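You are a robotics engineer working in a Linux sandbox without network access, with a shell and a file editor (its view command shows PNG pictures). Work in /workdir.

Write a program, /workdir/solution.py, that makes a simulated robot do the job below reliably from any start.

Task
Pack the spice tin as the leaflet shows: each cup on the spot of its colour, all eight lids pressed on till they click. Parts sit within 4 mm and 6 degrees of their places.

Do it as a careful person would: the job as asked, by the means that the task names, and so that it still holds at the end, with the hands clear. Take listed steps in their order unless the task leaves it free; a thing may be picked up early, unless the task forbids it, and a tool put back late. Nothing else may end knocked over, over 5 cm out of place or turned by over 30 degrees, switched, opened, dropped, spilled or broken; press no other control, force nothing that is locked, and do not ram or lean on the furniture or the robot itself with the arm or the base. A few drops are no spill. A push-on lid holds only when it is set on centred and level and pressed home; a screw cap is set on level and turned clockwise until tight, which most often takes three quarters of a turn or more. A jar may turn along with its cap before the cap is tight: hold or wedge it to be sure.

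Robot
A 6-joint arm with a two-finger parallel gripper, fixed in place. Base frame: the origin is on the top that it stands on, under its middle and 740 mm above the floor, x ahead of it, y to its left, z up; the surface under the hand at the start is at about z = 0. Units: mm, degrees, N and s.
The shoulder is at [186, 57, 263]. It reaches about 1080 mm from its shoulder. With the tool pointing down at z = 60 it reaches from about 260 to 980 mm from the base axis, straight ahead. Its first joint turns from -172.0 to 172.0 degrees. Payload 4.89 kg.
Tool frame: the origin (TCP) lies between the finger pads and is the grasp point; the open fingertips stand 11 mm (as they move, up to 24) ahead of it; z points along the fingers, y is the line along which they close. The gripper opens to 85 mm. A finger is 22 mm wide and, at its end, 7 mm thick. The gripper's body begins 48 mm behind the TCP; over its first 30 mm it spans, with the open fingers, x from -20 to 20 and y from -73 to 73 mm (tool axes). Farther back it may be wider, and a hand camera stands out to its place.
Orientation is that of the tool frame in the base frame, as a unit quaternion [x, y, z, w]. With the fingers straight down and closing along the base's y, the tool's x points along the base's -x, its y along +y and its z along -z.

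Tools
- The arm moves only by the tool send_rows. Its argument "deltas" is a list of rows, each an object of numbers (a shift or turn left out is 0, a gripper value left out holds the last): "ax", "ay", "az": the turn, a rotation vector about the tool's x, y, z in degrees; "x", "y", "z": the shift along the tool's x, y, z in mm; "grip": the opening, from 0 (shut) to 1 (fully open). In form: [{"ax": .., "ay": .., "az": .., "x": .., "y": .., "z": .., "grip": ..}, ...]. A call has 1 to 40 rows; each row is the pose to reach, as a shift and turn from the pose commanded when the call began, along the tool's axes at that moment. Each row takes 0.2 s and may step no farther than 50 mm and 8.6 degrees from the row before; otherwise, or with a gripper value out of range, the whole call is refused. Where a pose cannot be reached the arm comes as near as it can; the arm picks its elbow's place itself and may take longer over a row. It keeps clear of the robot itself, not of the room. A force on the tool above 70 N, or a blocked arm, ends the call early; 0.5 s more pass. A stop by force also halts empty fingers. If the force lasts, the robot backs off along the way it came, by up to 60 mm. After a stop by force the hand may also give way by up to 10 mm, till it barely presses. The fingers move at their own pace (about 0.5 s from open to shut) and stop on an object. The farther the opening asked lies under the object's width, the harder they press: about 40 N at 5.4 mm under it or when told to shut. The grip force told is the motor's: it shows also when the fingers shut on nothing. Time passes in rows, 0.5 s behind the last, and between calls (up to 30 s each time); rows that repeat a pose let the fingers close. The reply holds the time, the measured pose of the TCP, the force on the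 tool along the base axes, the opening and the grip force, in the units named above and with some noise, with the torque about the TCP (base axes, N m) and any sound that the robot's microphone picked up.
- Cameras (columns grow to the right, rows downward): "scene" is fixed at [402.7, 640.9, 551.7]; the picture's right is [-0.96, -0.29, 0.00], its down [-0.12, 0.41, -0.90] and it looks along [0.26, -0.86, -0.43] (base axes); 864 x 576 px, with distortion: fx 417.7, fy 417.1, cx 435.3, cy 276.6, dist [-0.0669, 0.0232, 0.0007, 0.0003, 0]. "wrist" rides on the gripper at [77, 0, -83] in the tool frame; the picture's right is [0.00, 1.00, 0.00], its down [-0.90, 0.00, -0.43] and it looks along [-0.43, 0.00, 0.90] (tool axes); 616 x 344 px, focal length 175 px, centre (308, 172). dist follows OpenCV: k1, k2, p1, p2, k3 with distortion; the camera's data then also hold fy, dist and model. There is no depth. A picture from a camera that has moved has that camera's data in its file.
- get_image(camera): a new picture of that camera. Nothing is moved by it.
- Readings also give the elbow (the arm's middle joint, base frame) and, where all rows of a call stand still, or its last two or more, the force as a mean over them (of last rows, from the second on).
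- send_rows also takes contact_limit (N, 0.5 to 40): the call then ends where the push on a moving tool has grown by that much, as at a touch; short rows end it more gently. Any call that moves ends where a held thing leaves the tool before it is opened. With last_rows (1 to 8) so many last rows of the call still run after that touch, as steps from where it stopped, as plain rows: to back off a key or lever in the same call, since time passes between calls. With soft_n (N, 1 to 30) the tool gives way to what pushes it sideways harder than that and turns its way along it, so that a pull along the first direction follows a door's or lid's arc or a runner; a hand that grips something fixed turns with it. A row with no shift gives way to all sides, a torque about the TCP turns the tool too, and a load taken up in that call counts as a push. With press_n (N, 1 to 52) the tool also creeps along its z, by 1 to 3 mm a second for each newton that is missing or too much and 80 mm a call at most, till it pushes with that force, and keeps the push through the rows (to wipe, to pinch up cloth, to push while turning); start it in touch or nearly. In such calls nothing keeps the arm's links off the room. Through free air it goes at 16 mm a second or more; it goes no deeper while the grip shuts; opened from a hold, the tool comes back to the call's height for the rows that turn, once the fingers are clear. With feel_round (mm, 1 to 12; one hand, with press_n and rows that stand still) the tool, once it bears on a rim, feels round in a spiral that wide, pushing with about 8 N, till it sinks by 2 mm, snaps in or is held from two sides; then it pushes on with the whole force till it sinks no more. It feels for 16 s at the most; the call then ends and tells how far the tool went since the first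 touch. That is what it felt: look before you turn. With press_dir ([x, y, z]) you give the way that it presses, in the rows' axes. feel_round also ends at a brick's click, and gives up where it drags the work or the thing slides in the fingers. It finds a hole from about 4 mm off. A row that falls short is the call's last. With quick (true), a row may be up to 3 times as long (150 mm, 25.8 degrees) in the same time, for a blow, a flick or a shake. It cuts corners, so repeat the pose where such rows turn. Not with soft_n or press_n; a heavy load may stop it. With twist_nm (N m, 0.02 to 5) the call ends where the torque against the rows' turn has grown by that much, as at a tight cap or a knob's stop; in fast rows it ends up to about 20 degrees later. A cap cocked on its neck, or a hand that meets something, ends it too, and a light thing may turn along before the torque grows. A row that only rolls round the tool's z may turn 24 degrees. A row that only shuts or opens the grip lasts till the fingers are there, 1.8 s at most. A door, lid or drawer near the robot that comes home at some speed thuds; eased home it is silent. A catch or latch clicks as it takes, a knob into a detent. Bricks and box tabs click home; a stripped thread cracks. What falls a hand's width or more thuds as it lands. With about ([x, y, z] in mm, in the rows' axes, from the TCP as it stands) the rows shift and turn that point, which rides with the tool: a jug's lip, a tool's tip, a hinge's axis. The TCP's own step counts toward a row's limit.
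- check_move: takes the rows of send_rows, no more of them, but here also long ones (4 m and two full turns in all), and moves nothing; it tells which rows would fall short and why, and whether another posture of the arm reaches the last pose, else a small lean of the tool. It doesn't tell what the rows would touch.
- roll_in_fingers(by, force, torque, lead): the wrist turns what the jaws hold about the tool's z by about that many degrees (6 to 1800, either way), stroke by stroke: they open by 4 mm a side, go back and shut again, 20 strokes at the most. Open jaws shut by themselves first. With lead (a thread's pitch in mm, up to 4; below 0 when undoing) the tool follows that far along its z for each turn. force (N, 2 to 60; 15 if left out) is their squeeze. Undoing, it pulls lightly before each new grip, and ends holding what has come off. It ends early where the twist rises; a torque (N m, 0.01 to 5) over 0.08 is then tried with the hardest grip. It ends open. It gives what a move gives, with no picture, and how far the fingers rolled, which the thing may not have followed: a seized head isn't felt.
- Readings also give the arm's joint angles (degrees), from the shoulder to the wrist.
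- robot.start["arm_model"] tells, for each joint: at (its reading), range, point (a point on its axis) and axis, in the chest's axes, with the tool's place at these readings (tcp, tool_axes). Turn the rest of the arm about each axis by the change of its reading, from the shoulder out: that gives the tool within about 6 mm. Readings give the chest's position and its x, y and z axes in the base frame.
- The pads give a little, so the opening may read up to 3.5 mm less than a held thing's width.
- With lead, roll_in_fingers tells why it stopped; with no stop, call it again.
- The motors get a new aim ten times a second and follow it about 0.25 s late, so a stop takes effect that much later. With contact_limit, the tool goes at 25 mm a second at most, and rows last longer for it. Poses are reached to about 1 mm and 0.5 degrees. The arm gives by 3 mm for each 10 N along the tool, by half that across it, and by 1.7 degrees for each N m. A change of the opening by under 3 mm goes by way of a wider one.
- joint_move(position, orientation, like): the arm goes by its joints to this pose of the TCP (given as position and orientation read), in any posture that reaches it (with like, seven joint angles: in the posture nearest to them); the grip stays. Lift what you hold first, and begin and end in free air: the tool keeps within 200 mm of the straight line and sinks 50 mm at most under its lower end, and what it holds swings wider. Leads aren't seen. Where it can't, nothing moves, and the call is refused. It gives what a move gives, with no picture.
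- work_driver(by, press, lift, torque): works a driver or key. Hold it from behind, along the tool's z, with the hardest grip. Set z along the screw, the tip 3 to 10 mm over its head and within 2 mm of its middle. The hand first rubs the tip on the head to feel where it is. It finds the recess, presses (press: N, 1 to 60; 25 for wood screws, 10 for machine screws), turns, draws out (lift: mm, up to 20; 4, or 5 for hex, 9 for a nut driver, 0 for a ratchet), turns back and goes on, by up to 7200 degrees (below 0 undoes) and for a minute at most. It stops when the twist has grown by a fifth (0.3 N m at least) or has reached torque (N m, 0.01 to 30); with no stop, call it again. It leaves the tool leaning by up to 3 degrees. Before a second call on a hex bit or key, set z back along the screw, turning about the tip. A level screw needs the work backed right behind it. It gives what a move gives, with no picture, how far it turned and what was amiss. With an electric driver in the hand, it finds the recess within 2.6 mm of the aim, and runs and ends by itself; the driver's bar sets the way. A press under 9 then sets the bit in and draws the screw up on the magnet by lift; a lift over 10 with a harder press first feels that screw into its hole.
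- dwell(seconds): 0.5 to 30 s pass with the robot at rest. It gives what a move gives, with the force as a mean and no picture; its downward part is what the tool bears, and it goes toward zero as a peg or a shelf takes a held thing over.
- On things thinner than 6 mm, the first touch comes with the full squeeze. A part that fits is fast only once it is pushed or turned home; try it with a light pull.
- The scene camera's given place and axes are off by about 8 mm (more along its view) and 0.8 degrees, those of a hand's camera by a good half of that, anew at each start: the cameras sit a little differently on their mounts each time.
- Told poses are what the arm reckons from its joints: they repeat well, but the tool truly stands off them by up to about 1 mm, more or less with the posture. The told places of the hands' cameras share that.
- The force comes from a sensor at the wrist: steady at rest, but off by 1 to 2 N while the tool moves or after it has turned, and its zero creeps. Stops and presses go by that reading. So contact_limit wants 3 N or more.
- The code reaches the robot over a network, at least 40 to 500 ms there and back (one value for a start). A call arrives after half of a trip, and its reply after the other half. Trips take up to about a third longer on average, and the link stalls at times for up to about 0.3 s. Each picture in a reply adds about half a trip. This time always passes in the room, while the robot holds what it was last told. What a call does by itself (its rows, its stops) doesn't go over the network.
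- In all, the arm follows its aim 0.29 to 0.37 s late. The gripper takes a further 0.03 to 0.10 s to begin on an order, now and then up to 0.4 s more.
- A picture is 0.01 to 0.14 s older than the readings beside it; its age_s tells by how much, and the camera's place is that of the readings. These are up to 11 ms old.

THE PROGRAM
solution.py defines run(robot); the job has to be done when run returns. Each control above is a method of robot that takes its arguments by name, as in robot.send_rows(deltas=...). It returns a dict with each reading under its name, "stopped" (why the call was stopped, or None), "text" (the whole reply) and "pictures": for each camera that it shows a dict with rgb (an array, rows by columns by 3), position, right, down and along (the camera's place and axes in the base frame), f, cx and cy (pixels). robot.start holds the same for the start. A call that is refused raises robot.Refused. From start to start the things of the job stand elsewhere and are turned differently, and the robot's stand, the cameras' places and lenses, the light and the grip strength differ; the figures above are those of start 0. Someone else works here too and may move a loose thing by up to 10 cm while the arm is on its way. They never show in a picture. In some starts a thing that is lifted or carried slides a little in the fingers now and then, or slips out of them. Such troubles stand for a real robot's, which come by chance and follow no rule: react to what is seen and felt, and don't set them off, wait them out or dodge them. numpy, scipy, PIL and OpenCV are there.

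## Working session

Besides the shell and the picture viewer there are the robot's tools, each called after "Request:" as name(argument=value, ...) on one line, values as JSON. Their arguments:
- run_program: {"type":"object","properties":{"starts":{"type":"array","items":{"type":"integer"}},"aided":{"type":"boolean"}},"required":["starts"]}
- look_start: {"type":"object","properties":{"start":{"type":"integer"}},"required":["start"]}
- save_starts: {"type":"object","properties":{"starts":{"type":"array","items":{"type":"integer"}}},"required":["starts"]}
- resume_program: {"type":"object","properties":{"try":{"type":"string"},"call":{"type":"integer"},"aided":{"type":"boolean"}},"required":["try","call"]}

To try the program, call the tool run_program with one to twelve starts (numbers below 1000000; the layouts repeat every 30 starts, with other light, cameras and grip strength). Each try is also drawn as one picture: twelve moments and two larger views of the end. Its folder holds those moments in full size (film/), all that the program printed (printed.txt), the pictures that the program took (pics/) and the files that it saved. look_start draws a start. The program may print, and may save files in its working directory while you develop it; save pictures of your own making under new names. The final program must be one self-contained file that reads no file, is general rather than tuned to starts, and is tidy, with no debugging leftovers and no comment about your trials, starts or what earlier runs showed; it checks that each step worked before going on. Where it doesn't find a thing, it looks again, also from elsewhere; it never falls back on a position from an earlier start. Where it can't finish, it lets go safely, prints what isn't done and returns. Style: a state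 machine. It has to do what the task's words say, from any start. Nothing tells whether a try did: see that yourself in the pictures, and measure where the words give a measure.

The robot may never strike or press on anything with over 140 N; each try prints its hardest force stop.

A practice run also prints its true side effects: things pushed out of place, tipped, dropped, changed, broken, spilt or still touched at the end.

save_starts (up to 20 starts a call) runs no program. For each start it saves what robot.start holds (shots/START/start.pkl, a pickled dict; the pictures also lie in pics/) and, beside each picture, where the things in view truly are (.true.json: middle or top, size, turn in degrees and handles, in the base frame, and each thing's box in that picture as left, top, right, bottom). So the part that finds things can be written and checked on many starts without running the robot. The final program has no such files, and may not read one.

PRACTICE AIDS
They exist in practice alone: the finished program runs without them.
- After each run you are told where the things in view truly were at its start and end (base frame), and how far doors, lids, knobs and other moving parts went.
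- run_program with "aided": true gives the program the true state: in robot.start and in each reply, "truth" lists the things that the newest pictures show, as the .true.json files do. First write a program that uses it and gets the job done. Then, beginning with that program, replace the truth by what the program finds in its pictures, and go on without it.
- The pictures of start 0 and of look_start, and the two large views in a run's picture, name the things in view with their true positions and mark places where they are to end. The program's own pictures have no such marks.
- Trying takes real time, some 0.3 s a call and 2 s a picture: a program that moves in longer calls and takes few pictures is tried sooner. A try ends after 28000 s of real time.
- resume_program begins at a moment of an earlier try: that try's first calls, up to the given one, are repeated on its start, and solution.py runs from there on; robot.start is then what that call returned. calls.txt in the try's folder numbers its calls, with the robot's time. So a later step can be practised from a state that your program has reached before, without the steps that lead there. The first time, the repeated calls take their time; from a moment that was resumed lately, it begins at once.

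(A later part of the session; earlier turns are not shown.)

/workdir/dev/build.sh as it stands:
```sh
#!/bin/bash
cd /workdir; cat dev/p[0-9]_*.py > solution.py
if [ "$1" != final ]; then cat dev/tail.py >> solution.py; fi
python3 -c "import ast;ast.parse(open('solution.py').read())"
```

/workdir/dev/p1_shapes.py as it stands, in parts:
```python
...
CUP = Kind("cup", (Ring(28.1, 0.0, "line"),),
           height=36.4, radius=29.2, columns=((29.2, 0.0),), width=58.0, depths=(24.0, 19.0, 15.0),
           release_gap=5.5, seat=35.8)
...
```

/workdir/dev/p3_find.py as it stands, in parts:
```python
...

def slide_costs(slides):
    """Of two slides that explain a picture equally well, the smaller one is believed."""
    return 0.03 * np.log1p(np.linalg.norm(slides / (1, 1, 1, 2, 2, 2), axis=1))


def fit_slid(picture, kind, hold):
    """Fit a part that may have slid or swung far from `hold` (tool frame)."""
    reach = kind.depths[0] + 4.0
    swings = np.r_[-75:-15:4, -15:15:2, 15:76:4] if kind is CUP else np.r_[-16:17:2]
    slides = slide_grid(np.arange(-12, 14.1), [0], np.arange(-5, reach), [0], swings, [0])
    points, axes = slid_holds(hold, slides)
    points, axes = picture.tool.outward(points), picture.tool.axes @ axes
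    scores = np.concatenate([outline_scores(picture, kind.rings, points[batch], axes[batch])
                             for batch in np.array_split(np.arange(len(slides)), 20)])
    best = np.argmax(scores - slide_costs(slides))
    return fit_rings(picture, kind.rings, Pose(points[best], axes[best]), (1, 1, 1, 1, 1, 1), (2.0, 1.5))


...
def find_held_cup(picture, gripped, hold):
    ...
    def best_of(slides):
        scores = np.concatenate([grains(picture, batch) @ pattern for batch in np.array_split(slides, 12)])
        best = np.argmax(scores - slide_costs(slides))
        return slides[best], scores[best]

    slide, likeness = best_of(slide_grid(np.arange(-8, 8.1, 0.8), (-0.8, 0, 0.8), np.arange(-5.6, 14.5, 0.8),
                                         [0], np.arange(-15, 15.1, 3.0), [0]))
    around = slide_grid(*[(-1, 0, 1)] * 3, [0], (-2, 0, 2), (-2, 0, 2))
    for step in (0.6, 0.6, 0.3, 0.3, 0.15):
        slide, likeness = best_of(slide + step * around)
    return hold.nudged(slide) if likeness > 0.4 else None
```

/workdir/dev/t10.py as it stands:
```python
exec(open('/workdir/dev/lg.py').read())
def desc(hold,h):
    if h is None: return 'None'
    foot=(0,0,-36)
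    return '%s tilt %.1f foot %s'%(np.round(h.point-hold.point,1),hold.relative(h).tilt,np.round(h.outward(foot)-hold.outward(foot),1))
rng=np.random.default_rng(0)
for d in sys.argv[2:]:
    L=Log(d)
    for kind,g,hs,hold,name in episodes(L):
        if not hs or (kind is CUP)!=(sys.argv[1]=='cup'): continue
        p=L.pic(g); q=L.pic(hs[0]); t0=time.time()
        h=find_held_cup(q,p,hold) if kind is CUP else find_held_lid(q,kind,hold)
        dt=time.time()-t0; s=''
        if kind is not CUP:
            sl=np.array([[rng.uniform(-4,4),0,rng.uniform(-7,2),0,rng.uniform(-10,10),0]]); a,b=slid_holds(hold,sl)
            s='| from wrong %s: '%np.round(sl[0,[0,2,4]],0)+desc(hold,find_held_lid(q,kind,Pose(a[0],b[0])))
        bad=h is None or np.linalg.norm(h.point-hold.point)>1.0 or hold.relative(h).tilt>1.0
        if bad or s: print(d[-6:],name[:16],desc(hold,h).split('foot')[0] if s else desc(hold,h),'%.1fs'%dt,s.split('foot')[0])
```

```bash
                     if LEAFLET_ORDER[wanted[column]] == colour
                     and costs[row, column] < cups[row].colour_costs.min() + 0.1), None)

    # -- Loose parts

    def take_stock(self, picture):
        """Bring the list of the parts that stand on the board up to date with what a picture shows."""
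        span = min(1.1 * (picture.camera.point[2] - self.board), 330.0)
        view = picture.masked([tin_solid(self.tin)])
        for kind in (CUP, COVER, LID):
            centre = np.r_[picture.tool.point[:2], self.board + kind.height]
            seen = [self.note(view, kind, pose) for pose in find_standing(view, kind, centre, span)]
            for thing in [thing for thing in self.loose if thing.kind is kind and thing not in seen]:
                if not thing.astray and self.in_plain_view(view, thing):
                    fit = fit_standing(view, kind, thing.pose)
                    if fit.support.min() > 0.6 and flat_distance(fit.pose.point, thing.pose.point) < 5.0:
                        self.note(view, kind, fit.pose)
                    else:
                        self.loose.remove(thing)

    def note(self, view, kind, pose):
        """Enter a standing part in the list, and return its entry; None if the sighting is of no use."""
        grain = view.grain(pose.point)
        costs = cup_colour_costs(view, pose.point, self.white) if kind is CUP else None
        if grain > 2.4 or flat_distance(pose.point, self.tin.point) < TIN_RADIUS:
            return None
        if kind is CUP and (costs is None or costs.min() > 0.3):
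            return None
        thing = next((other for other in self.loose
                      if other.kind is kind and flat_distance(other.pose.point, pose.point) < 15.0), None)
        if thing is None:
            if kind is LID and any(other.kind is CUP and flat_distance(other.pose.point, pose.point) < 50.0
                                   for other in self.loose):
                return None
            thing = Thing(kind, pose)
            self.loose.append(thing)
        if grain < 1.3 * thing.grain or flat_distance(thing.pose.point, pose.point) > 3.0 * grain:
            thing.pose, thing.grain, thing.colour_costs, thing.astray = pose, grain, costs, False
        return thing

    def in_plain_view(self, view, thing):
        if view.grain(thing.pose.point) > 1.6:
            return False
        taller = [solid(CUP, other.pose) for other in self.loose if other.kind is CUP and thing.kind is not CUP]
        return view.masked(taller).shows(view.project(thing.pose.outward(ring_points(thing.kind.rings)[0]))).mean() > 0.9

    # -- The tin and what is in it

    def follow_tin(self, view, by_knobs=False):
        """Update the tin's pose by its rim, or by the small lids' knobs. False if it is not where it was."""
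        if by_knobs:
            knobs = [Ring(LID.rings[0].radius, LID.seat, "step", middle, 24) for middle in self.cups.values()]
            fit = fit_rings(view, knobs, self.tin, (2, 2, 0.3, 0, 0, 1), (3.0, 1.5))
            if np.sum((fit.support > 0.55) & (fit.in_view > 0.6)) < 3:
                return False
        else:
            fit = fit_rings(view, (TIN_RIM,), self.tin, (3, 3, 0.3, 0, 0, 0))
            if fit.support[0] < 0.65 or fit.in_view[0] < 0.18:
                return False
            free = [ring for spot, ring in enumerate(SPOTS) if spot not in self.cups]
            cups = [replace(CUP.rings[0], height=CUP.seat, offset=middle, count=32) for middle in self.cups.values()]
            if len(free) > 2:
                view = floor_view(view, fit.pose, self.cup_solids(fit.pose))
            fit = fit_rings(view, free if len(free) > 2 else cups, fit.pose, (0.1, 0.1, 0.1, 0, 0, 0.5), (3.0, 1.5))
        self.tin = Pose(np.r_[fit.pose.point[:2], self.board + TIN_FLOOR], fit.pose.axes)
        return True

    def refind_tin(self, view):
        """Find the tin after it was moved. False if it doesn't show."""
        for middle in find_rims(view, self.tin.point, 150.0):
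            turn = wheel_turn(view, middle, with_cups=bool(self.cups))
            if turn is not None:
                poses = [Pose(middle, turn_z(turn + 60 * k)) for k in range(6)]
                self.tin = min(poses, key=lambda pose: self.colour_misfit(view, pose))
                return self.follow_tin(view)
        return False

    def colour_misfit(self, view, tin):
        """How badly the colours of the spots and the spices agree with this pose of the tin."""
        floor = floor_view(view, tin, self.cup_solids(tin))
        misfits = []
        for k, colour in enumerate(LEAFLET_ORDER):
            spot = self.spot_of[colour]
            if spot in self.cups:
                seen, shades = view.colour(circle(spot_place(tin, spot, CUP.seat - 2), 16.0)), SPICE_SHADES
            else:
                seen, shades = floor.colour(disc(spot_place(tin, spot), 15.0)), SPOT_SHADES
            if seen is not None:
                misfits.append(shade_costs(seen, self.white, shades)[k])
        return np.mean(misfits) if misfits else math.inf

    def is_seated(self, view, kind, spot):
        """Whether the part on a spot shows level and at its seat."""
        seat = self.seat(kind, spot)
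        fit = fit_rings(view, kind.rings, seat, (3, 3, 2, 3, 3, 0))
        return (fit.support.min() > 0.55 and flat_distance(fit.pose.point, seat.point) < 4.5
                and abs(fit.pose.point[2] - seat.point[2]) < 3.5 and fit.pose.tilt < (2.0 if kind is COVER else 6.0))

    def measure_cup(self, view, spot):
        """Update where a seated cup stands in its well."""
        seat = self.seat(CUP, spot)
        fit = fit_standing(view, CUP, seat)
        if fit.support[0] > 0.7 and flat_distance(fit.pose.point, seat.point) < 2.5:
            self.cups[spot] = tuple(self.tin.inward(fit.pose.point)[:2])
E
cat > dev/p6_job.py <<'E'


# ---------------------------------------------------------------------------------------------
# Choosing a grasp
# ---------------------------------------------------------------------------------------------

HEADINGS = range(-WIDEST_HEADING, WIDEST_HEADING + 1, 10)
LEANS = (0, 8, 14, 18, 22, 26, 30, 35, 40, 45)


@dataclass
class Grasp:
    hold: Pose
    depth: float
    heading: float
    opening: float
    seat_heading: float


def heading_gaps(reach, room, hold, part, opening):
    """The hand's clearance when it holds a part at a pose, for each heading that the arm can take there."""
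    points = hand_points(opening)
    poses = {heading: tool_pose(hold, part, heading) for heading in HEADINGS}
    return {heading: room.clearance(pose.outward(points)) for heading, pose in poses.items()
            if reach.allows(pose) and reach.allows(pose.raised(90.0))}


def plan_grasp(reach, room, part, seat):
    """The grasp with room for the hand both where the part lies and at its seat, or None."""
    kind = part.kind
    hands = {gap: hand_points(kind.width + gap) for gap in (15.0, 6.0)}
    best, least = None, math.inf
    for depth, offset in itertools.product(kind.depths, (0.0, 3.0, -3.0, 6.0, -6.0) if kind is CUP else (0.0,)):
        holds = {lean: make_hold(kind, lean, offset, depth) for lean in LEANS}
        seats = {}
        for heading in HEADINGS:
            poses = ((lean, tool_pose(hold, part.pose, heading)) for lean, hold in holds.items())
            lean, pose = next(((lean, pose) for lean, pose in poses
                               if reach.allows(pose) and reach.allows(pose.raised(90.0))), (None, None))
            if pose is None:
                continue
            awkwardness = 0.08 * lean + 0.25 * abs(offset) + 0.2 * (kind.depths[0] - depth) + 0.004 * abs(heading)
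            for gap, points in hands.items():
                here = room.clearance(pose.outward(points))
                pick_cost = awkwardness + crampedness(here) + 0.15 * (15.0 - gap)
                if here < 0.0 or pick_cost > least:
                    continue
                if lean not in seats:
                    seats[lean] = heading_gaps(reach, room, holds[lean], seat, kind.width + kind.release_gap)
                for seat_heading, there in seats[lean].items():
                    cost = pick_cost + crampedness(there) + turning_cost(heading, seat_heading)
                    if cost < least:
                        best, least = Grasp(holds[lean], depth, heading, kind.width + gap, seat_heading), cost
    return best


def turning_cost(heading, other):
    return 0.0 if heading == other else 0.8 + 0.004 * abs(heading - other)


# ---------------------------------------------------------------------------------------------
# The job
# ---------------------------------------------------------------------------------------------

SURVEY_HEIGHT = 345.0
TRIES = 6


class GiveUp(Exception):
    """The job can't be finished."""


class Job:
    """The state machine. Each state is a method that returns the next state."""

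    def __init__(self, robot):
        self.arm = Arm(robot)
        self.reach = Reach(robot.start)
        self.rough_tin = self.scene = None
        self.kind = self.colour = self.spot = None  # the step in hand
        self.part = self.grasp = None
        self.hold = None  # the pose of the held part in the tool's frame
        self.gripped = None  # a picture of it, as it was gripped
        self.lost_at = None
        self.clicks_before = 0
        self.tries = {}

    def run(self):
        state = self.find_tin
        try:
            while state:
                state = state()
        except (GiveUp, self.arm.robot.Refused) as reason:
            self.let_go()
            print(f"Not finished: {reason}. Still to do: {', '.join(self.undone()) or 'the last check'}.")
        else:
            print("The tin is packed: seven cups on their spots, and all eight lids clicked.")

    # -- Bookkeeping

    def steps_left(self):
        """The leaflet's steps that aren't done, each as a kind and a colour."""
        scene = self.scene
        steps = [(kind, colour) for kind in (CUP, LID) for colour in LEAFLET_ORDER
                 if not scene or scene.spot_of[colour] not in (scene.cups if kind is CUP else scene.lids)]
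        return steps + ([] if scene and scene.covered else [(COVER, None)])

    def undone(self):
        return [step_name(*step) for step in self.steps_left()]

    def tried(self, what):
        return self.tries.get((what, self.kind, self.spot), 0)

    def count(self, what, limit=TRIES):
        """Count one more try at `what` in the step in hand; give up after too many."""
        if self.tried(what) >= limit:
            during = f" ({step_name(self.kind, self.colour)})" if self.kind else ""
            raise GiveUp(f"{limit} tries to {what} were not enough{during}")
        self.tries[what, self.kind, self.spot] = self.tried(what) + 1
        return self.tried(what)

    def seat(self):
        return self.scene.seat(self.kind, self.spot)

    def pick_part(self):
        """The loose part that the step in hand needs, or None. One that lies astray comes first."""
        if self.kind is CUP:
            return self.scene.cup_of(self.colour)
        return min((thing for thing in self.scene.loose if thing.kind is self.kind), default=None,
                   key=lambda thing: (not thing.astray, flat_distance(thing.pose.point, self.arm.aim.point)))

    def still_held(self):
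        return self.arm.opening > self.kind.width - 6.0

    def height_over(self, pose):
        """How far the top of the held part is over a pose."""
        return self.arm.pose.outward(self.hold.point)[2] - pose.point[2]

    def gaps_at(self, pose):
        return heading_gaps(self.reach, self.scene.room(), self.hold, pose, self.kind.width + self.kind.release_gap)

    # -- Moving and looking

    def travel_height(self):
        """A height of the TCP at which all is cleared, even by a part that hangs at the fingertips."""
        if self.hold is None:
            return self.scene.highest() + 16.0 + fingertip(0.0)
        return self.scene.highest() + 5.0 + self.kind.height + fingertip(self.kind.width)

    def over(self, pose, rise=0.0):
        return pose.raised(self.travel_height() + rise - pose.point[2])

    def travel(self, goal):
        """Up and across to `goal`, which is high enough; an empty hand opens. False if the arm was stopped."""
        step, opening = (45.0, FULL_OPENING) if self.hold is None else (30.0, None)
        if not self.arm.rise_to(self.travel_height()):
            return False
        if not all(self.reach.allows(between(self.arm.aim, goal, share)) for share in (0.15, 0.3, 0.5, 0.7, 0.85)):
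            inward = np.r_[self.scene.tin.point[:2] - self.arm.aim.point[:2], 0.0]
            if not self.arm.move(Pose(self.arm.aim.point + 0.4 * inward, self.arm.aim.axes), step):
                return False
        return self.arm.move(goal, step, opening)

    def viewpoint(self, place, height, heading=0.0):
        """A pose of the tool over a place, or as near as the arm gets."""
        outward = place[:2] - self.reach.base[:2]
        for back, lean in itertools.product(range(0, 400, 20), LEANS[:6]):
            pose = Pose(np.r_[place[:2] - back * outward / np.linalg.norm(outward), height], tool_axes(heading, lean))
            if self.reach.allows(pose):
                return pose
        raise GiveUp("a place to look from is out of reach")

    def past_held(self, picture):
        """The picture without what the part in the fingers hides. A small lid is clear."""
        if self.hold is None or self.kind is LID:
            return picture
        pose = picture.tool.compose(self.hold)
        window = pose.outward(ring_points(COVER.rings[1:2])[0]) if self.kind is COVER else None
        return picture.masked([solid(self.kind, pose)], within=window)

    def follow_tin(self, view):
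        return self.scene.follow_tin(view, by_knobs=self.hold is not None and self.kind is COVER)

    def look_at_tin(self):
        """Look into the tin from over its middle, and from higher up if it isn't there. None if stopped."""
        for rise in (0.0, 0.0, 90.0, 0.0, 200.0, 0.0):
            before = self.scene.tin.point
            axes = self.arm.aim.axes if self.hold else tool_axes(heading_of(self.arm.aim.axes))
            ahead = turn_z(heading_of(axes)) @ (15.0 - 0.15 * rise * bool(self.hold), 0.0, 0.0)
            if not self.travel(self.over(Pose(before + ahead, axes), rise)):
                return None
            view = self.past_held(self.arm.look())
            found = self.follow_tin(view) or self.scene.refind_tin(view)
            if found and rise == 0.0 and flat_distance(before, self.scene.tin.point) < 15.0:
                return view
        raise GiveUp("the tin is not to be seen")

    def look_round(self, pose):
        """Go to a pose and take stock of the tin and the loose parts."""
        self.travel(pose)
        picture = self.arm.look()
        if not self.scene.follow_tin(picture):
            self.scene.refind_tin(picture)
        self.scene.take_stock(picture)

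    def see_hold(self, picture):
        """Update how the part lies in the fingers. False if that is unsure, or far from how it was gripped."""
        if self.kind is CUP:
            hold = find_held_cup(picture, self.gripped, self.grasp.hold)
        else:
            hold = find_held_lid(picture, self.kind, self.hold)
        if hold is None:
            fit = fit_slid(picture.unmasked() if self.kind is CUP else picture, self.kind, self.grasp.hold)
            self.hold = picture.tool.relative(fit.pose) if fit.support.mean() > 0.55 else self.hold
            return False
        self.hold = hold
        slide = self.grasp.hold.relative(hold)
        return np.linalg.norm(slide.point) < 0.4 * self.grasp.depth + 1.0 and slide.tilt < 10.0

    def lower_to_touch(self, goal, slow_from):
        """Come down from over `goal` till the held part touches. False if it never does."""
        return not (self.arm.move(goal.raised(self.arm.aim.point[2] - goal.point[2]), 20.0)
                    and self.arm.move(goal.raised(slow_from), 5.0, touch=6.0)
                    and self.arm.move(goal.raised(-slow_from / 2), 1.2, touch=4.0))

    def open_and_leave(self):
        """Open just enough, and leave straight up."""
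        self.arm.grip(self.arm.opening + self.kind.release_gap)
        self.hold = None
        self.arm.move(self.arm.aim.raised(self.grasp.depth + 5.0), 7.0)

    def put_on_board(self):
        """Set the held part down on a free place. Returns its pose there, or None if that failed."""
        for place in self.scene.free_places(self.kind)[::3][:30]:
            gaps = self.gaps_at(place)
            heading = min(gaps, key=lambda h: crampedness(gaps[h]) + 0.004 * abs(h), default=None)
            if heading is None or gaps[heading] < 2.0:
                continue
            goal = tool_pose(self.hold, place, heading)
            if not (self.arm.rise_to(self.travel_height() + 20.0) and self.travel(self.over(goal, 20.0))):
                return None
            if not self.lower_to_touch(goal, 20.0) or not self.still_held():
                return None
            if self.height_over(place) < 0.5 * self.grasp.depth + 4.0:
                self.open_and_leave()
                return place
            self.look_round(self.over(goal, 40.0))
        return None

    def let_go(self):
        """Put down what the fingers hold, and take the hand clear."""
        try:
            if self.hold and self.still_held() and self.put_on_board() is None and self.still_held():
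                self.arm.move(self.arm.aim.raised(self.scene.board - self.arm.aim.point[2]), 3.0, touch=4.0)
                self.open_and_leave()
            self.park()
        except self.arm.robot.Refused as reason:
            print(f"The hand could not be taken clear: {reason}")

    # -- States: getting to know the table

    def find_tin(self):
        """Look down from high over the table till the tin is seen."""
        self.count("find the tin")
        self.arm.rise_to(SURVEY_HEIGHT, 40.0)
        for bearing, distance in itertools.product((0, 30, -30), (650.0, 450.0, 850.0)):
            place = turn_z(bearing) @ (distance, 0.0, 0.0)
            self.arm.move(self.viewpoint(place, SURVEY_HEIGHT), 45.0, FULL_OPENING)
            self.rough_tin = find_empty_tin(self.arm.look(), place + 10.0 * UP, 300.0)
            if self.rough_tin:
                return self.calibrate_camera
        return self.find_tin

    def calibrate_camera(self):
        """Look at the tin from several sides, to learn how the camera sits and what colour each spot has."""
        pictures, tins = [], []
        for heading, lean, ahead, rise in ((0, 0, 20, 230), (0, 0, 20, 105), (0, 25, -15, 105), (0, -25, 45, 105),
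                                           (-100, 0, 20, 105), (100, 0, 20, 105)):
            pose = Pose(self.rough_tin.point + turn_z(heading) @ (ahead, 0.0, rise), tool_axes(heading, lean))
            if self.reach.allows(pose) and self.arm.move(pose, 45.0):
                picture = self.arm.look()
                tin = find_empty_tin(picture, self.rough_tin.point, 45.0)
                if tin:
                    pictures.append(picture)
                    tins.append(tin)
        if len(pictures) < 5:
            return self.find_tin
        mount, tin, worst = calibrate(pictures, tins)
        if worst > 0.6:
            return self.find_tin
        self.arm.mount, self.scene = mount, Scene(tin, pictures[1:])
        self.scene.take_stock(pictures[0])
        return self.survey

    def survey(self):
        """Look round the tin for the loose parts: for all at first, later for one that is missing."""
        scene, height = self.scene, (190.0, 150.0, 230.0)[self.count("find the loose parts", 3) - 1]
        outward = np.r_[scene.tin.point[:2] - self.reach.base[:2], 0.0]
        outward /= np.linalg.norm(outward)
        stations = ((260, 0), (-190, 0), (30, 130), (330, 130), (-190, 150), (0, 0), (330, -70), (-190, -70))
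        for visited, (ahead, aside) in enumerate(stations, 1):
            place = scene.tin.point + ahead * outward + aside * np.cross(UP, outward)
            self.look_round(self.viewpoint(place, max(scene.board + height, self.travel_height())))
            kinds = [thing.kind for thing in scene.loose]
            all_seen = min(kinds.count(CUP), kinds.count(LID)) >= len(SPOTS) and COVER in kinds
            if self.pick_part() if self.kind else all_seen and visited >= 2:
                break
        scene.ground = np.vstack([scene.ground] + [circle(thing.pose.point, thing.kind.radius) for thing in scene.loose])
        return self.choose_step

    # -- States: one step of the leaflet

    def choose_step(self):
        if not self.steps_left():
            return self.park
        self.kind, self.colour = self.steps_left()[0]
        self.spot = self.scene.spot_of.get(self.colour, 0)
        return self.locate

    def locate(self):
        """Go over the part and see that it is there."""
        self.count("reach the part", 4 * TRIES)
        self.part = self.pick_part()
        if self.part is None:
            return self.survey
        self.grasp = plan_grasp(self.reach, self.scene.room(self.part), self.part, self.seat())
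        expected = self.part.pose
        if self.grasp is None:
            self.count("find room to grip the part", 3)
            self.look_round(self.viewpoint(expected.point, self.travel_height() + 40.0))
            return self.locate
        if not self.travel(self.over(tool_pose(self.grasp.hold, expected, self.grasp.heading))):
            return self.locate
        self.part.grain = math.inf
        self.scene.take_stock(self.arm.look())
        if self.pick_part() is not self.part or flat_distance(self.part.pose.point, expected.point) > 6.0:
            return self.locate
        return self.take

    def take(self):
        """Look once more from close by, come down round the part and shut the fingers."""
        self.count("grip the part", 2 * TRIES)
        part, grasp = self.part, self.grasp
        if not self.arm.move(tool_pose(grasp.hold, part.pose.backed(grasp.depth + 12.0), grasp.heading),
                             20.0, grasp.opening):
            return self.locate
        fit = fit_standing(self.arm.look(), self.kind, part.pose)
        if fit.support.min() < 0.45 or flat_distance(fit.pose.point, part.pose.point) > 3.5:
            self.scene.loose.remove(part)
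            self.look_round(self.viewpoint(part.pose.point, self.travel_height() + 40.0))
            return self.locate
        part.pose = Pose((fit.pose.point + part.pose.point) / 2, part.pose.axes)
        if not self.arm.move(tool_pose(grasp.hold, part.pose, grasp.heading), 4.0, touch=6.0):
            return self.locate
        self.arm.grip(0.0)
        if abs(self.arm.opening - self.kind.width) > 4.0:
            self.arm.grip(grasp.opening)
            return self.locate
        self.scene.loose.remove(part)
        self.hold = grasp.hold
        self.gripped = self.arm.look() if self.kind is CUP else None
        return self.carry

    def carry(self):
        """Lift the part and bring it over its seat."""
        self.count("carry the part", 4 * TRIES)
        arrived = self.travel(self.over(tool_pose(self.hold, self.seat(), self.grasp.seat_heading)))
        if not self.still_held():
            return self.recover
        return self.line_up if arrived else self.carry

    def line_up(self):
        """See how the part lies in the fingers and where its seat is."""
        picture, before = self.arm.look(), self.seat().point
        if not self.see_hold(picture):
            if self.tried("set the part aside") < 2:
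                return self.set_aside
            self.hold = self.grasp.hold
        view = self.past_held(picture)
        if not self.follow_tin(view):
            view = self.look_at_tin()
            if view is None:
                return self.carry
        if self.kind is LID:
            self.scene.measure_cup(view, self.spot)
        gaps = self.gaps_at(self.seat())
        heading = min(gaps, key=lambda h: crampedness(gaps[h]) + 2.0 * turning_cost(h, self.grasp.seat_heading),
                      default=None)
        if heading is None or gaps[heading] < -1.5:
            return self.set_aside
        if heading != self.grasp.seat_heading or flat_distance(before, self.seat().point) > 4.0:
            self.grasp.seat_heading = heading
            return self.carry
        return self.set_down

    def set_down(self):
        """Lower the part till it touches, and see that it touched at its seat."""
        attempt = self.count("seat the part", 2 * TRIES)
        shift = turn_z(120.0 * attempt) @ (1.5, 0.0, 0.0) * (attempt > 3)
        self.clicks_before = self.arm.clicks
        touched = self.lower_to_touch(tool_pose(self.hold, Pose(self.seat().point + shift), self.grasp.seat_heading), 10.0)
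        if not self.still_held():
            return self.recover
        if touched and abs(self.height_over(self.seat())) < (2.6 if self.kind is CUP else 3.5):
            return self.release if self.kind is CUP else self.press
        if self.kind is not CUP and self.arm.clicks > self.clicks_before:
            return self.press
        return self.set_aside if attempt % 3 == 0 else self.carry

    def press(self):
        """Press the lid straight down, harder each time, till it clicks."""
        for force in (14.0, 20.0, 27.0):
            self.arm.move(self.arm.aim.raised(-5.0 - 0.5 * force), 1.2, touch=force)
            if self.arm.clicks > self.clicks_before:
                return self.release
        return self.set_aside if self.count("press the lid on") % 2 == 0 else self.carry

    def release(self):
        self.open_and_leave()
        if self.kind is CUP:
            self.scene.cups[self.spot] = SPOTS[self.spot].offset
        elif self.kind is LID:
            self.scene.lids.add(self.spot)
        else:
            self.scene.covered = True
        return self.check

    def check(self):
        """See that the part is in its place, and that no open cup was knocked out of its own."""
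        scene = self.scene
        self.count("check the part", 2 * TRIES)
        if scene.covered:
            self.travel(self.over(self.arm.aim))
            view = self.arm.look()
        else:
            view = self.look_at_tin()
        if view is None:
            return self.check
        for kind, spot in {(self.kind, self.spot)} | {(CUP, spot) for spot in set(scene.cups) - scene.lids}:
            if scene.is_seated(view, kind, spot):
                if kind is CUP:
                    scene.measure_cup(view, spot)
            else:
                print("DOUBT", kind.name, spot)
        return self.choose_step

    def park(self):
        """Take the hand well clear."""
        self.arm.move(self.arm.aim.raised(120.0), 40.0)
        return None

    # -- States: troubles

    def set_aside(self):
        """The part lies badly in the fingers: put it on the board, to grip it anew."""
        self.count("set the part aside")
        place = self.put_on_board()
        if place is None:
            return self.set_aside if self.still_held() else self.recover
        self.look_round(self.viewpoint(place.point, self.travel_height() + 40.0))
        return self.locate

    def recover(self):
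        """The part has left the fingers: look for it where that happened."""
        self.count("hold on to the part", 2 * TRIES)
        self.hold, self.lost_at = None, self.arm.pose.point
        self.look_round(self.viewpoint(self.lost_at, self.travel_height() + 40.0))
        return self.locate


def step_name(kind, colour):
    return {CUP: f"the {colour} cup", LID: f"the lid of the {colour} cup", COVER: "the large lid"}[kind]


def run(robot):
    Job(robot).run()
E
python3 - <<'E'
s=open('/workdir/dev/tail.py').read()
a=s.index("        if name == 'calibrate_camera'"); b=s.index("        if name not in ('release',)")
s=s[:a]+'''        sc = self.scene
        if name == 'calibrate_camera' and sc: extra = f'mount {np.round(self.arm.mount,2).tolist()} tin {sc.tin.point} {sc.spot_of}'
        if name == 'survey': extra = ' '.join(f"{LEAFLET_ORDER[int(np.argmin(t.colour_costs))] if t.kind is CUP else t.kind.name[0]}({t.pose.point[0]:.0f},{t.pose.point[1]:.0f})" for t in sc.loose)
        if name == 'choose_step' and self.kind: extra = '======== ' + step_name(self.kind, self.colour)[4:] + f" t={self.arm.reply['time']}"
        if name == 'locate' and self.part is not None and self.grasp:
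            t, c = _true(self, self.kind, self.part.pose.point); g_ = self.grasp
            extra = f"at {self.part.pose.point} tilt {self.part.pose.tilt:.0f} true {c} head {g_.heading}->{g_.seat_heading} lean {math.degrees(math.acos(min(1,-g_.hold.axes[2,2]))):.0f} hold {g_.hold.point} depth {g_.depth:.0f} open {g_.opening}"
        if name == 'line_up' and self.hold is not None:
            d = self.grasp.hold.relative(self.hold); P = self.arm.pose.compose(self.hold)
            t, c = _true(self, self.kind, P.point); t2, c2 = _true(self, None, sc.tin.point)
            extra = f"slid {self.hold.point-self.grasp.hold.point} tilt {d.tilt:.1f} w {self.arm.opening}" + (f" est-true {P.outward((0,0,-self.kind.height/2))-c} tt {t['tilt']}" if t else '') + (f" tin-true {(sc.tin.point-c2)[:2]}" if t2 else '') + f" gap {self.gaps_at(self.seat()).get(self.grasp.seat_heading,-99):.1f}"
        if name in ('set_down', 'press') and self.hold is not None: extra = f'over seat {self.height_over(self.seat()):.1f}'
        if name == 'check' and self.spot in sc.cups: extra = f'tin {sc.tin.point[:2]} {math.degrees(math.atan2(sc.tin.axes[1,0],sc.tin.axes[0,0])):.1f} cup off {np.array(sc.cups[self.spot])-SPOTS[self.spot].offset}'
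'''+s[b:]
open('/workdir/dev/tail.py','w').write(s)
s=open('/workdir/dev/lg.py').read()
s=s.replace("hold=min((make_hold(kind,lean,o) for","dm=re.search(r'depth (\\d+)',rest); dep=float(dm.group(1)) if dm else (12. if kind is LID else 15.)\n            hold=min((make_hold(kind,lean,o,dep) for")
open('/workdir/dev/lg.py','w').write(s)
E
dev/build.sh; cat > dev/t12.py <<'E'
exec(open('/workdir/dev/lg.py').read())
L=Log('010_start13')
for g,h,lean,off in ((153,156,22,6),(153,174,22,6)):
    p=L.pic(g); q=L.pic(h); hold=make_hold(CUP,lean,off,15); t0=time.time()
    print(find_held_cup(q,p,hold),time.time()-t0); f=fit_slid(q.unmasked(),CUP,hold); print(f.support,f.pose.tilt,f.pose.outward((0,0,-18))-true_part(q,CUP)['centre'],time.time()-t0)
# planning
R=Reach(L.L[0][2]); tin=Pose(np.array([700,-35,16.8])); sc=Scene(tin,[L.pic(n) for n in L.pics(3,16)][1:])
pos=dict(white=(1045,-100),green=(955,-100),orange=(865,-100),black=(1045,-10),blue=(955,-10),yellow=(865,-10),red=(1045,80))
T={c:Thing(CUP,Pose(np.array([*p,48.5]))) for c,p in pos.items()}
sc.loose=list(T.values())+[Thing(LID,Pose(np.array([x,133,32.]))) for x in range(430,971,90)]+[Thing(COVER,Pose(np.array([450,-35,47.6])))]
sc.ground=np.vstack([sc.ground]+[circle(t.pose.point,t.kind.radius) for t in sc.loose])
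for c in LEAFLET_ORDER:
    t0=time.time(); seat=sc.seat(CUP,sc.spot_of[c]); g=plan_grasp(R,sc.room(T[c]),T[c],seat); sc.loose.remove(T[c])
    print(c,g.depth,g.heading,g.seat_heading,g.opening,g.hold.point,'lean %.0f'%(180-g.hold.tilt),'gap %.1f'%heading_gaps(R,sc.room(),g.hold,seat,63.5)[g.seat_heading],'%.1fs'%(time.time()-t0),[p.point[:2] for p in sc.free_places(CUP)[:2]])
    sc.cups[sc.spot_of[c]]=SPOTS[sc.spot_of[c]].offset
E
python3 dev/t12.py;  python3 dev/t10.py cup runs/010_*
```

```text
None 1.6435139179229736
[0.75] 51.064838102859355 [-0.17  0.29 -3.52] 2.544638156890869
None 1.4731974601745605
[0.86] 39.30316055284587 [-2.98 -0.37 -4.97] 2.5858852863311768
white 19.0 0 0 73.0 [ 0.    0.   -1.01] lean 22 gap 6.1 0.8s [array([1048., -107.]), array([1048.,  -97.])]
green 24.0 -60 -60 73.0 [-3.    0.   -4.52] lean 0 gap 4.4 1.0s [array([ 958., -107.]), array([ 968., -107.])]
red 15.0 0 -140 73.0 [-2.85  0.    4.63] lean 18 gap 1.3 2.0s [array([ 958., -107.]), array([ 968., -107.])]
yellow 15.0 -10 -10 73.0 [-3.    0.    4.48] lean 0 gap 2.7 1.2s [array([838.,  43.]), array([848.,  23.])]
orange 15.0 -70 -70 73.0 [-3.    0.    4.48] lean 0 gap 2.7 1.2s [array([858., -37.]), array([858., -27.])]
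blue 15.0 50 50 73.0 [3.   0.   4.48] lean 0 gap 2.7 1.2s [array([858., -37.]), array([858., -27.])]
black 15.0 0 0 73.0 [5.56 0.   1.05] lean 22 gap 0.4 2.2s [array([858., -37.]), array([858., -27.])]
start1 white cup [ 1.6  0.3 -1.5] tilt 0.3 foot [ 1.6  0.1 -1.5] 2.1s 
start1 red cup [ 0.8  0.8 -1.5] tilt 0.3 foot [ 1.   0.7 -1.5] 1.9s 
tart11 yellow cup [-0.   0.   2.2] tilt 0.3 foot [-0.2 -0.   2.2] 1.8s 
tart11 black cup [ 0.8  0.  -0.7] tilt 0.3 foot [ 1.   0.  -0.7] 1.8s 
tart12 red cup [ 1.6  0.3 -1.5] tilt 0.3 foot [ 1.8  0.3 -1.5] 2.0s 
tart13 yellow cup [-1.3  0.2  0.3] tilt 4.5 foot [1.5 0.1 0.2] 1.8s 
tart13 black cup None 1.8s 
tart14 white cup [ 0.8  0.2 -0.7] tilt 0.4 foot [ 1.   0.  -0.7] 1.9s 
tart15 red cup [ 0.8  1.  -0.7] tilt 0.0 foot [ 0.8  1.  -0.7] 1.7s 
tart16 red cup [ 1.7  0.8 -2.6] tilt 0.4 foot [ 1.9  1.  -2.6] 1.4s 
tart16 black cup [ 1.9  0.4 -0.3] tilt 5.1 foot [-1.1  0.7  0.8] 1.4s 
start9 white cup [ 0.8 -0.2 -0.7] tilt 0.3 foot [ 1.  -0.2 -0.7] 1.4s bash: git: command not found
bash: git: command not found
```

```bash
cd /workdir; mkdir -p dev/old; mv dev/p5_job.py dev/old/; python3 - <<'E'
def sub(p,pairs):
    s=open(p).read()
    for a,b in pairs:
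        assert a in s,(p,a)
        s=s.replace(a,b)
    open(p,'w').write(s)
sub('dev/p3_find.py',[
('''def slide_costs(slides):
    """Of two slides that explain a picture equally well, the smaller one is believed."""
    return 0.03 * np.log1p(np.linalg.norm(slides / (1, 1, 1, 2, 2, 2), axis=1))''',
'''def slide_sizes(slides):
    """Of two slides that explain a picture equally well, the smaller one is believed."""
    return np.linalg.norm(slides / (1, 1, 1, 2, 2, 2), axis=1)'''),
('''    best = np.argmax(scores - slide_costs(slides))
    return fit_rings''','''    best = np.argmax(scores - 0.03 * np.log1p(slide_sizes(slides)))
    return fit_rings'''),
('best = np.argmax(scores - slide_costs(slides))','best = np.argmax(scores - 0.018 * slide_sizes(slides))'),
('for step in (0.6, 0.6, 0.3, 0.3, 0.15):','for step in (0.6, 0.6, 0.6, 0.3, 0.3, 0.3, 0.15, 0.15):'),
])
sub('dev/p1_shapes.py',[('depths=(24.0, 19.0, 15.0)','depths=(24.0, 21.0, 17.0, 15.0)')])
E
cp dev/keep_solution.py dev/old/v1_solution.py; dev/build.sh; python3 dev/t12.py | tail -7;  python3 dev/t10.py cup runs/010_*
```

```text
white 17.0 0 0 73.0 [0.   0.   1.14] lean 22 gap 8.1 1.2s [array([1048., -107.]), array([1048.,  -97.])]
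green 24.0 -60 -60 73.0 [-3.    0.   -4.52] lean 0 gap 4.4 1.3s [array([ 958., -107.]), array([ 968., -107.])]
red 21.0 0 -140 73.0 [-5.71  0.   -0.75] lean 18 gap 1.3 2.0s [array([ 958., -107.]), array([ 968., -107.])]
yellow 17.0 -10 -10 73.0 [-3.    0.    2.48] lean 0 gap 2.7 1.2s [array([838.,  43.]), array([848.,  23.])]
orange 17.0 -70 -70 73.0 [-3.    0.    2.48] lean 0 gap 2.7 1.5s [array([858., -37.]), array([858., -27.])]
blue 17.0 50 50 73.0 [3.   0.   2.48] lean 0 gap 2.7 1.5s [array([858., -37.]), array([858., -27.])]
black 15.0 0 0 73.0 [5.56 0.   1.05] lean 22 gap 0.4 2.8s [array([858., -37.]), array([858., -27.])]
tart11 yellow cup [0.1 0.  1.9] tilt 0.3 foot [0.3 0.  1.9] 2.0s 
tart13 yellow cup [-1.4  0.2  0.6] tilt 3.9 foot [1.  0.1 0.5] 2.2s 
tart13 black cup None 2.1s 
tart15 red cup [ 0.6  1.  -0.5] tilt 0.3 foot [ 0.5  1.  -0.4] 2.0s 
tart16 red cup [-0.5  1.   0.3] tilt 0.7 foot [-0.8  1.1  0.5] 1.8s 
tart16 black cup [ 2.   0.4 -0.6] tilt 4.5 foot [-0.6  0.7  0.4] 1.8s 
```

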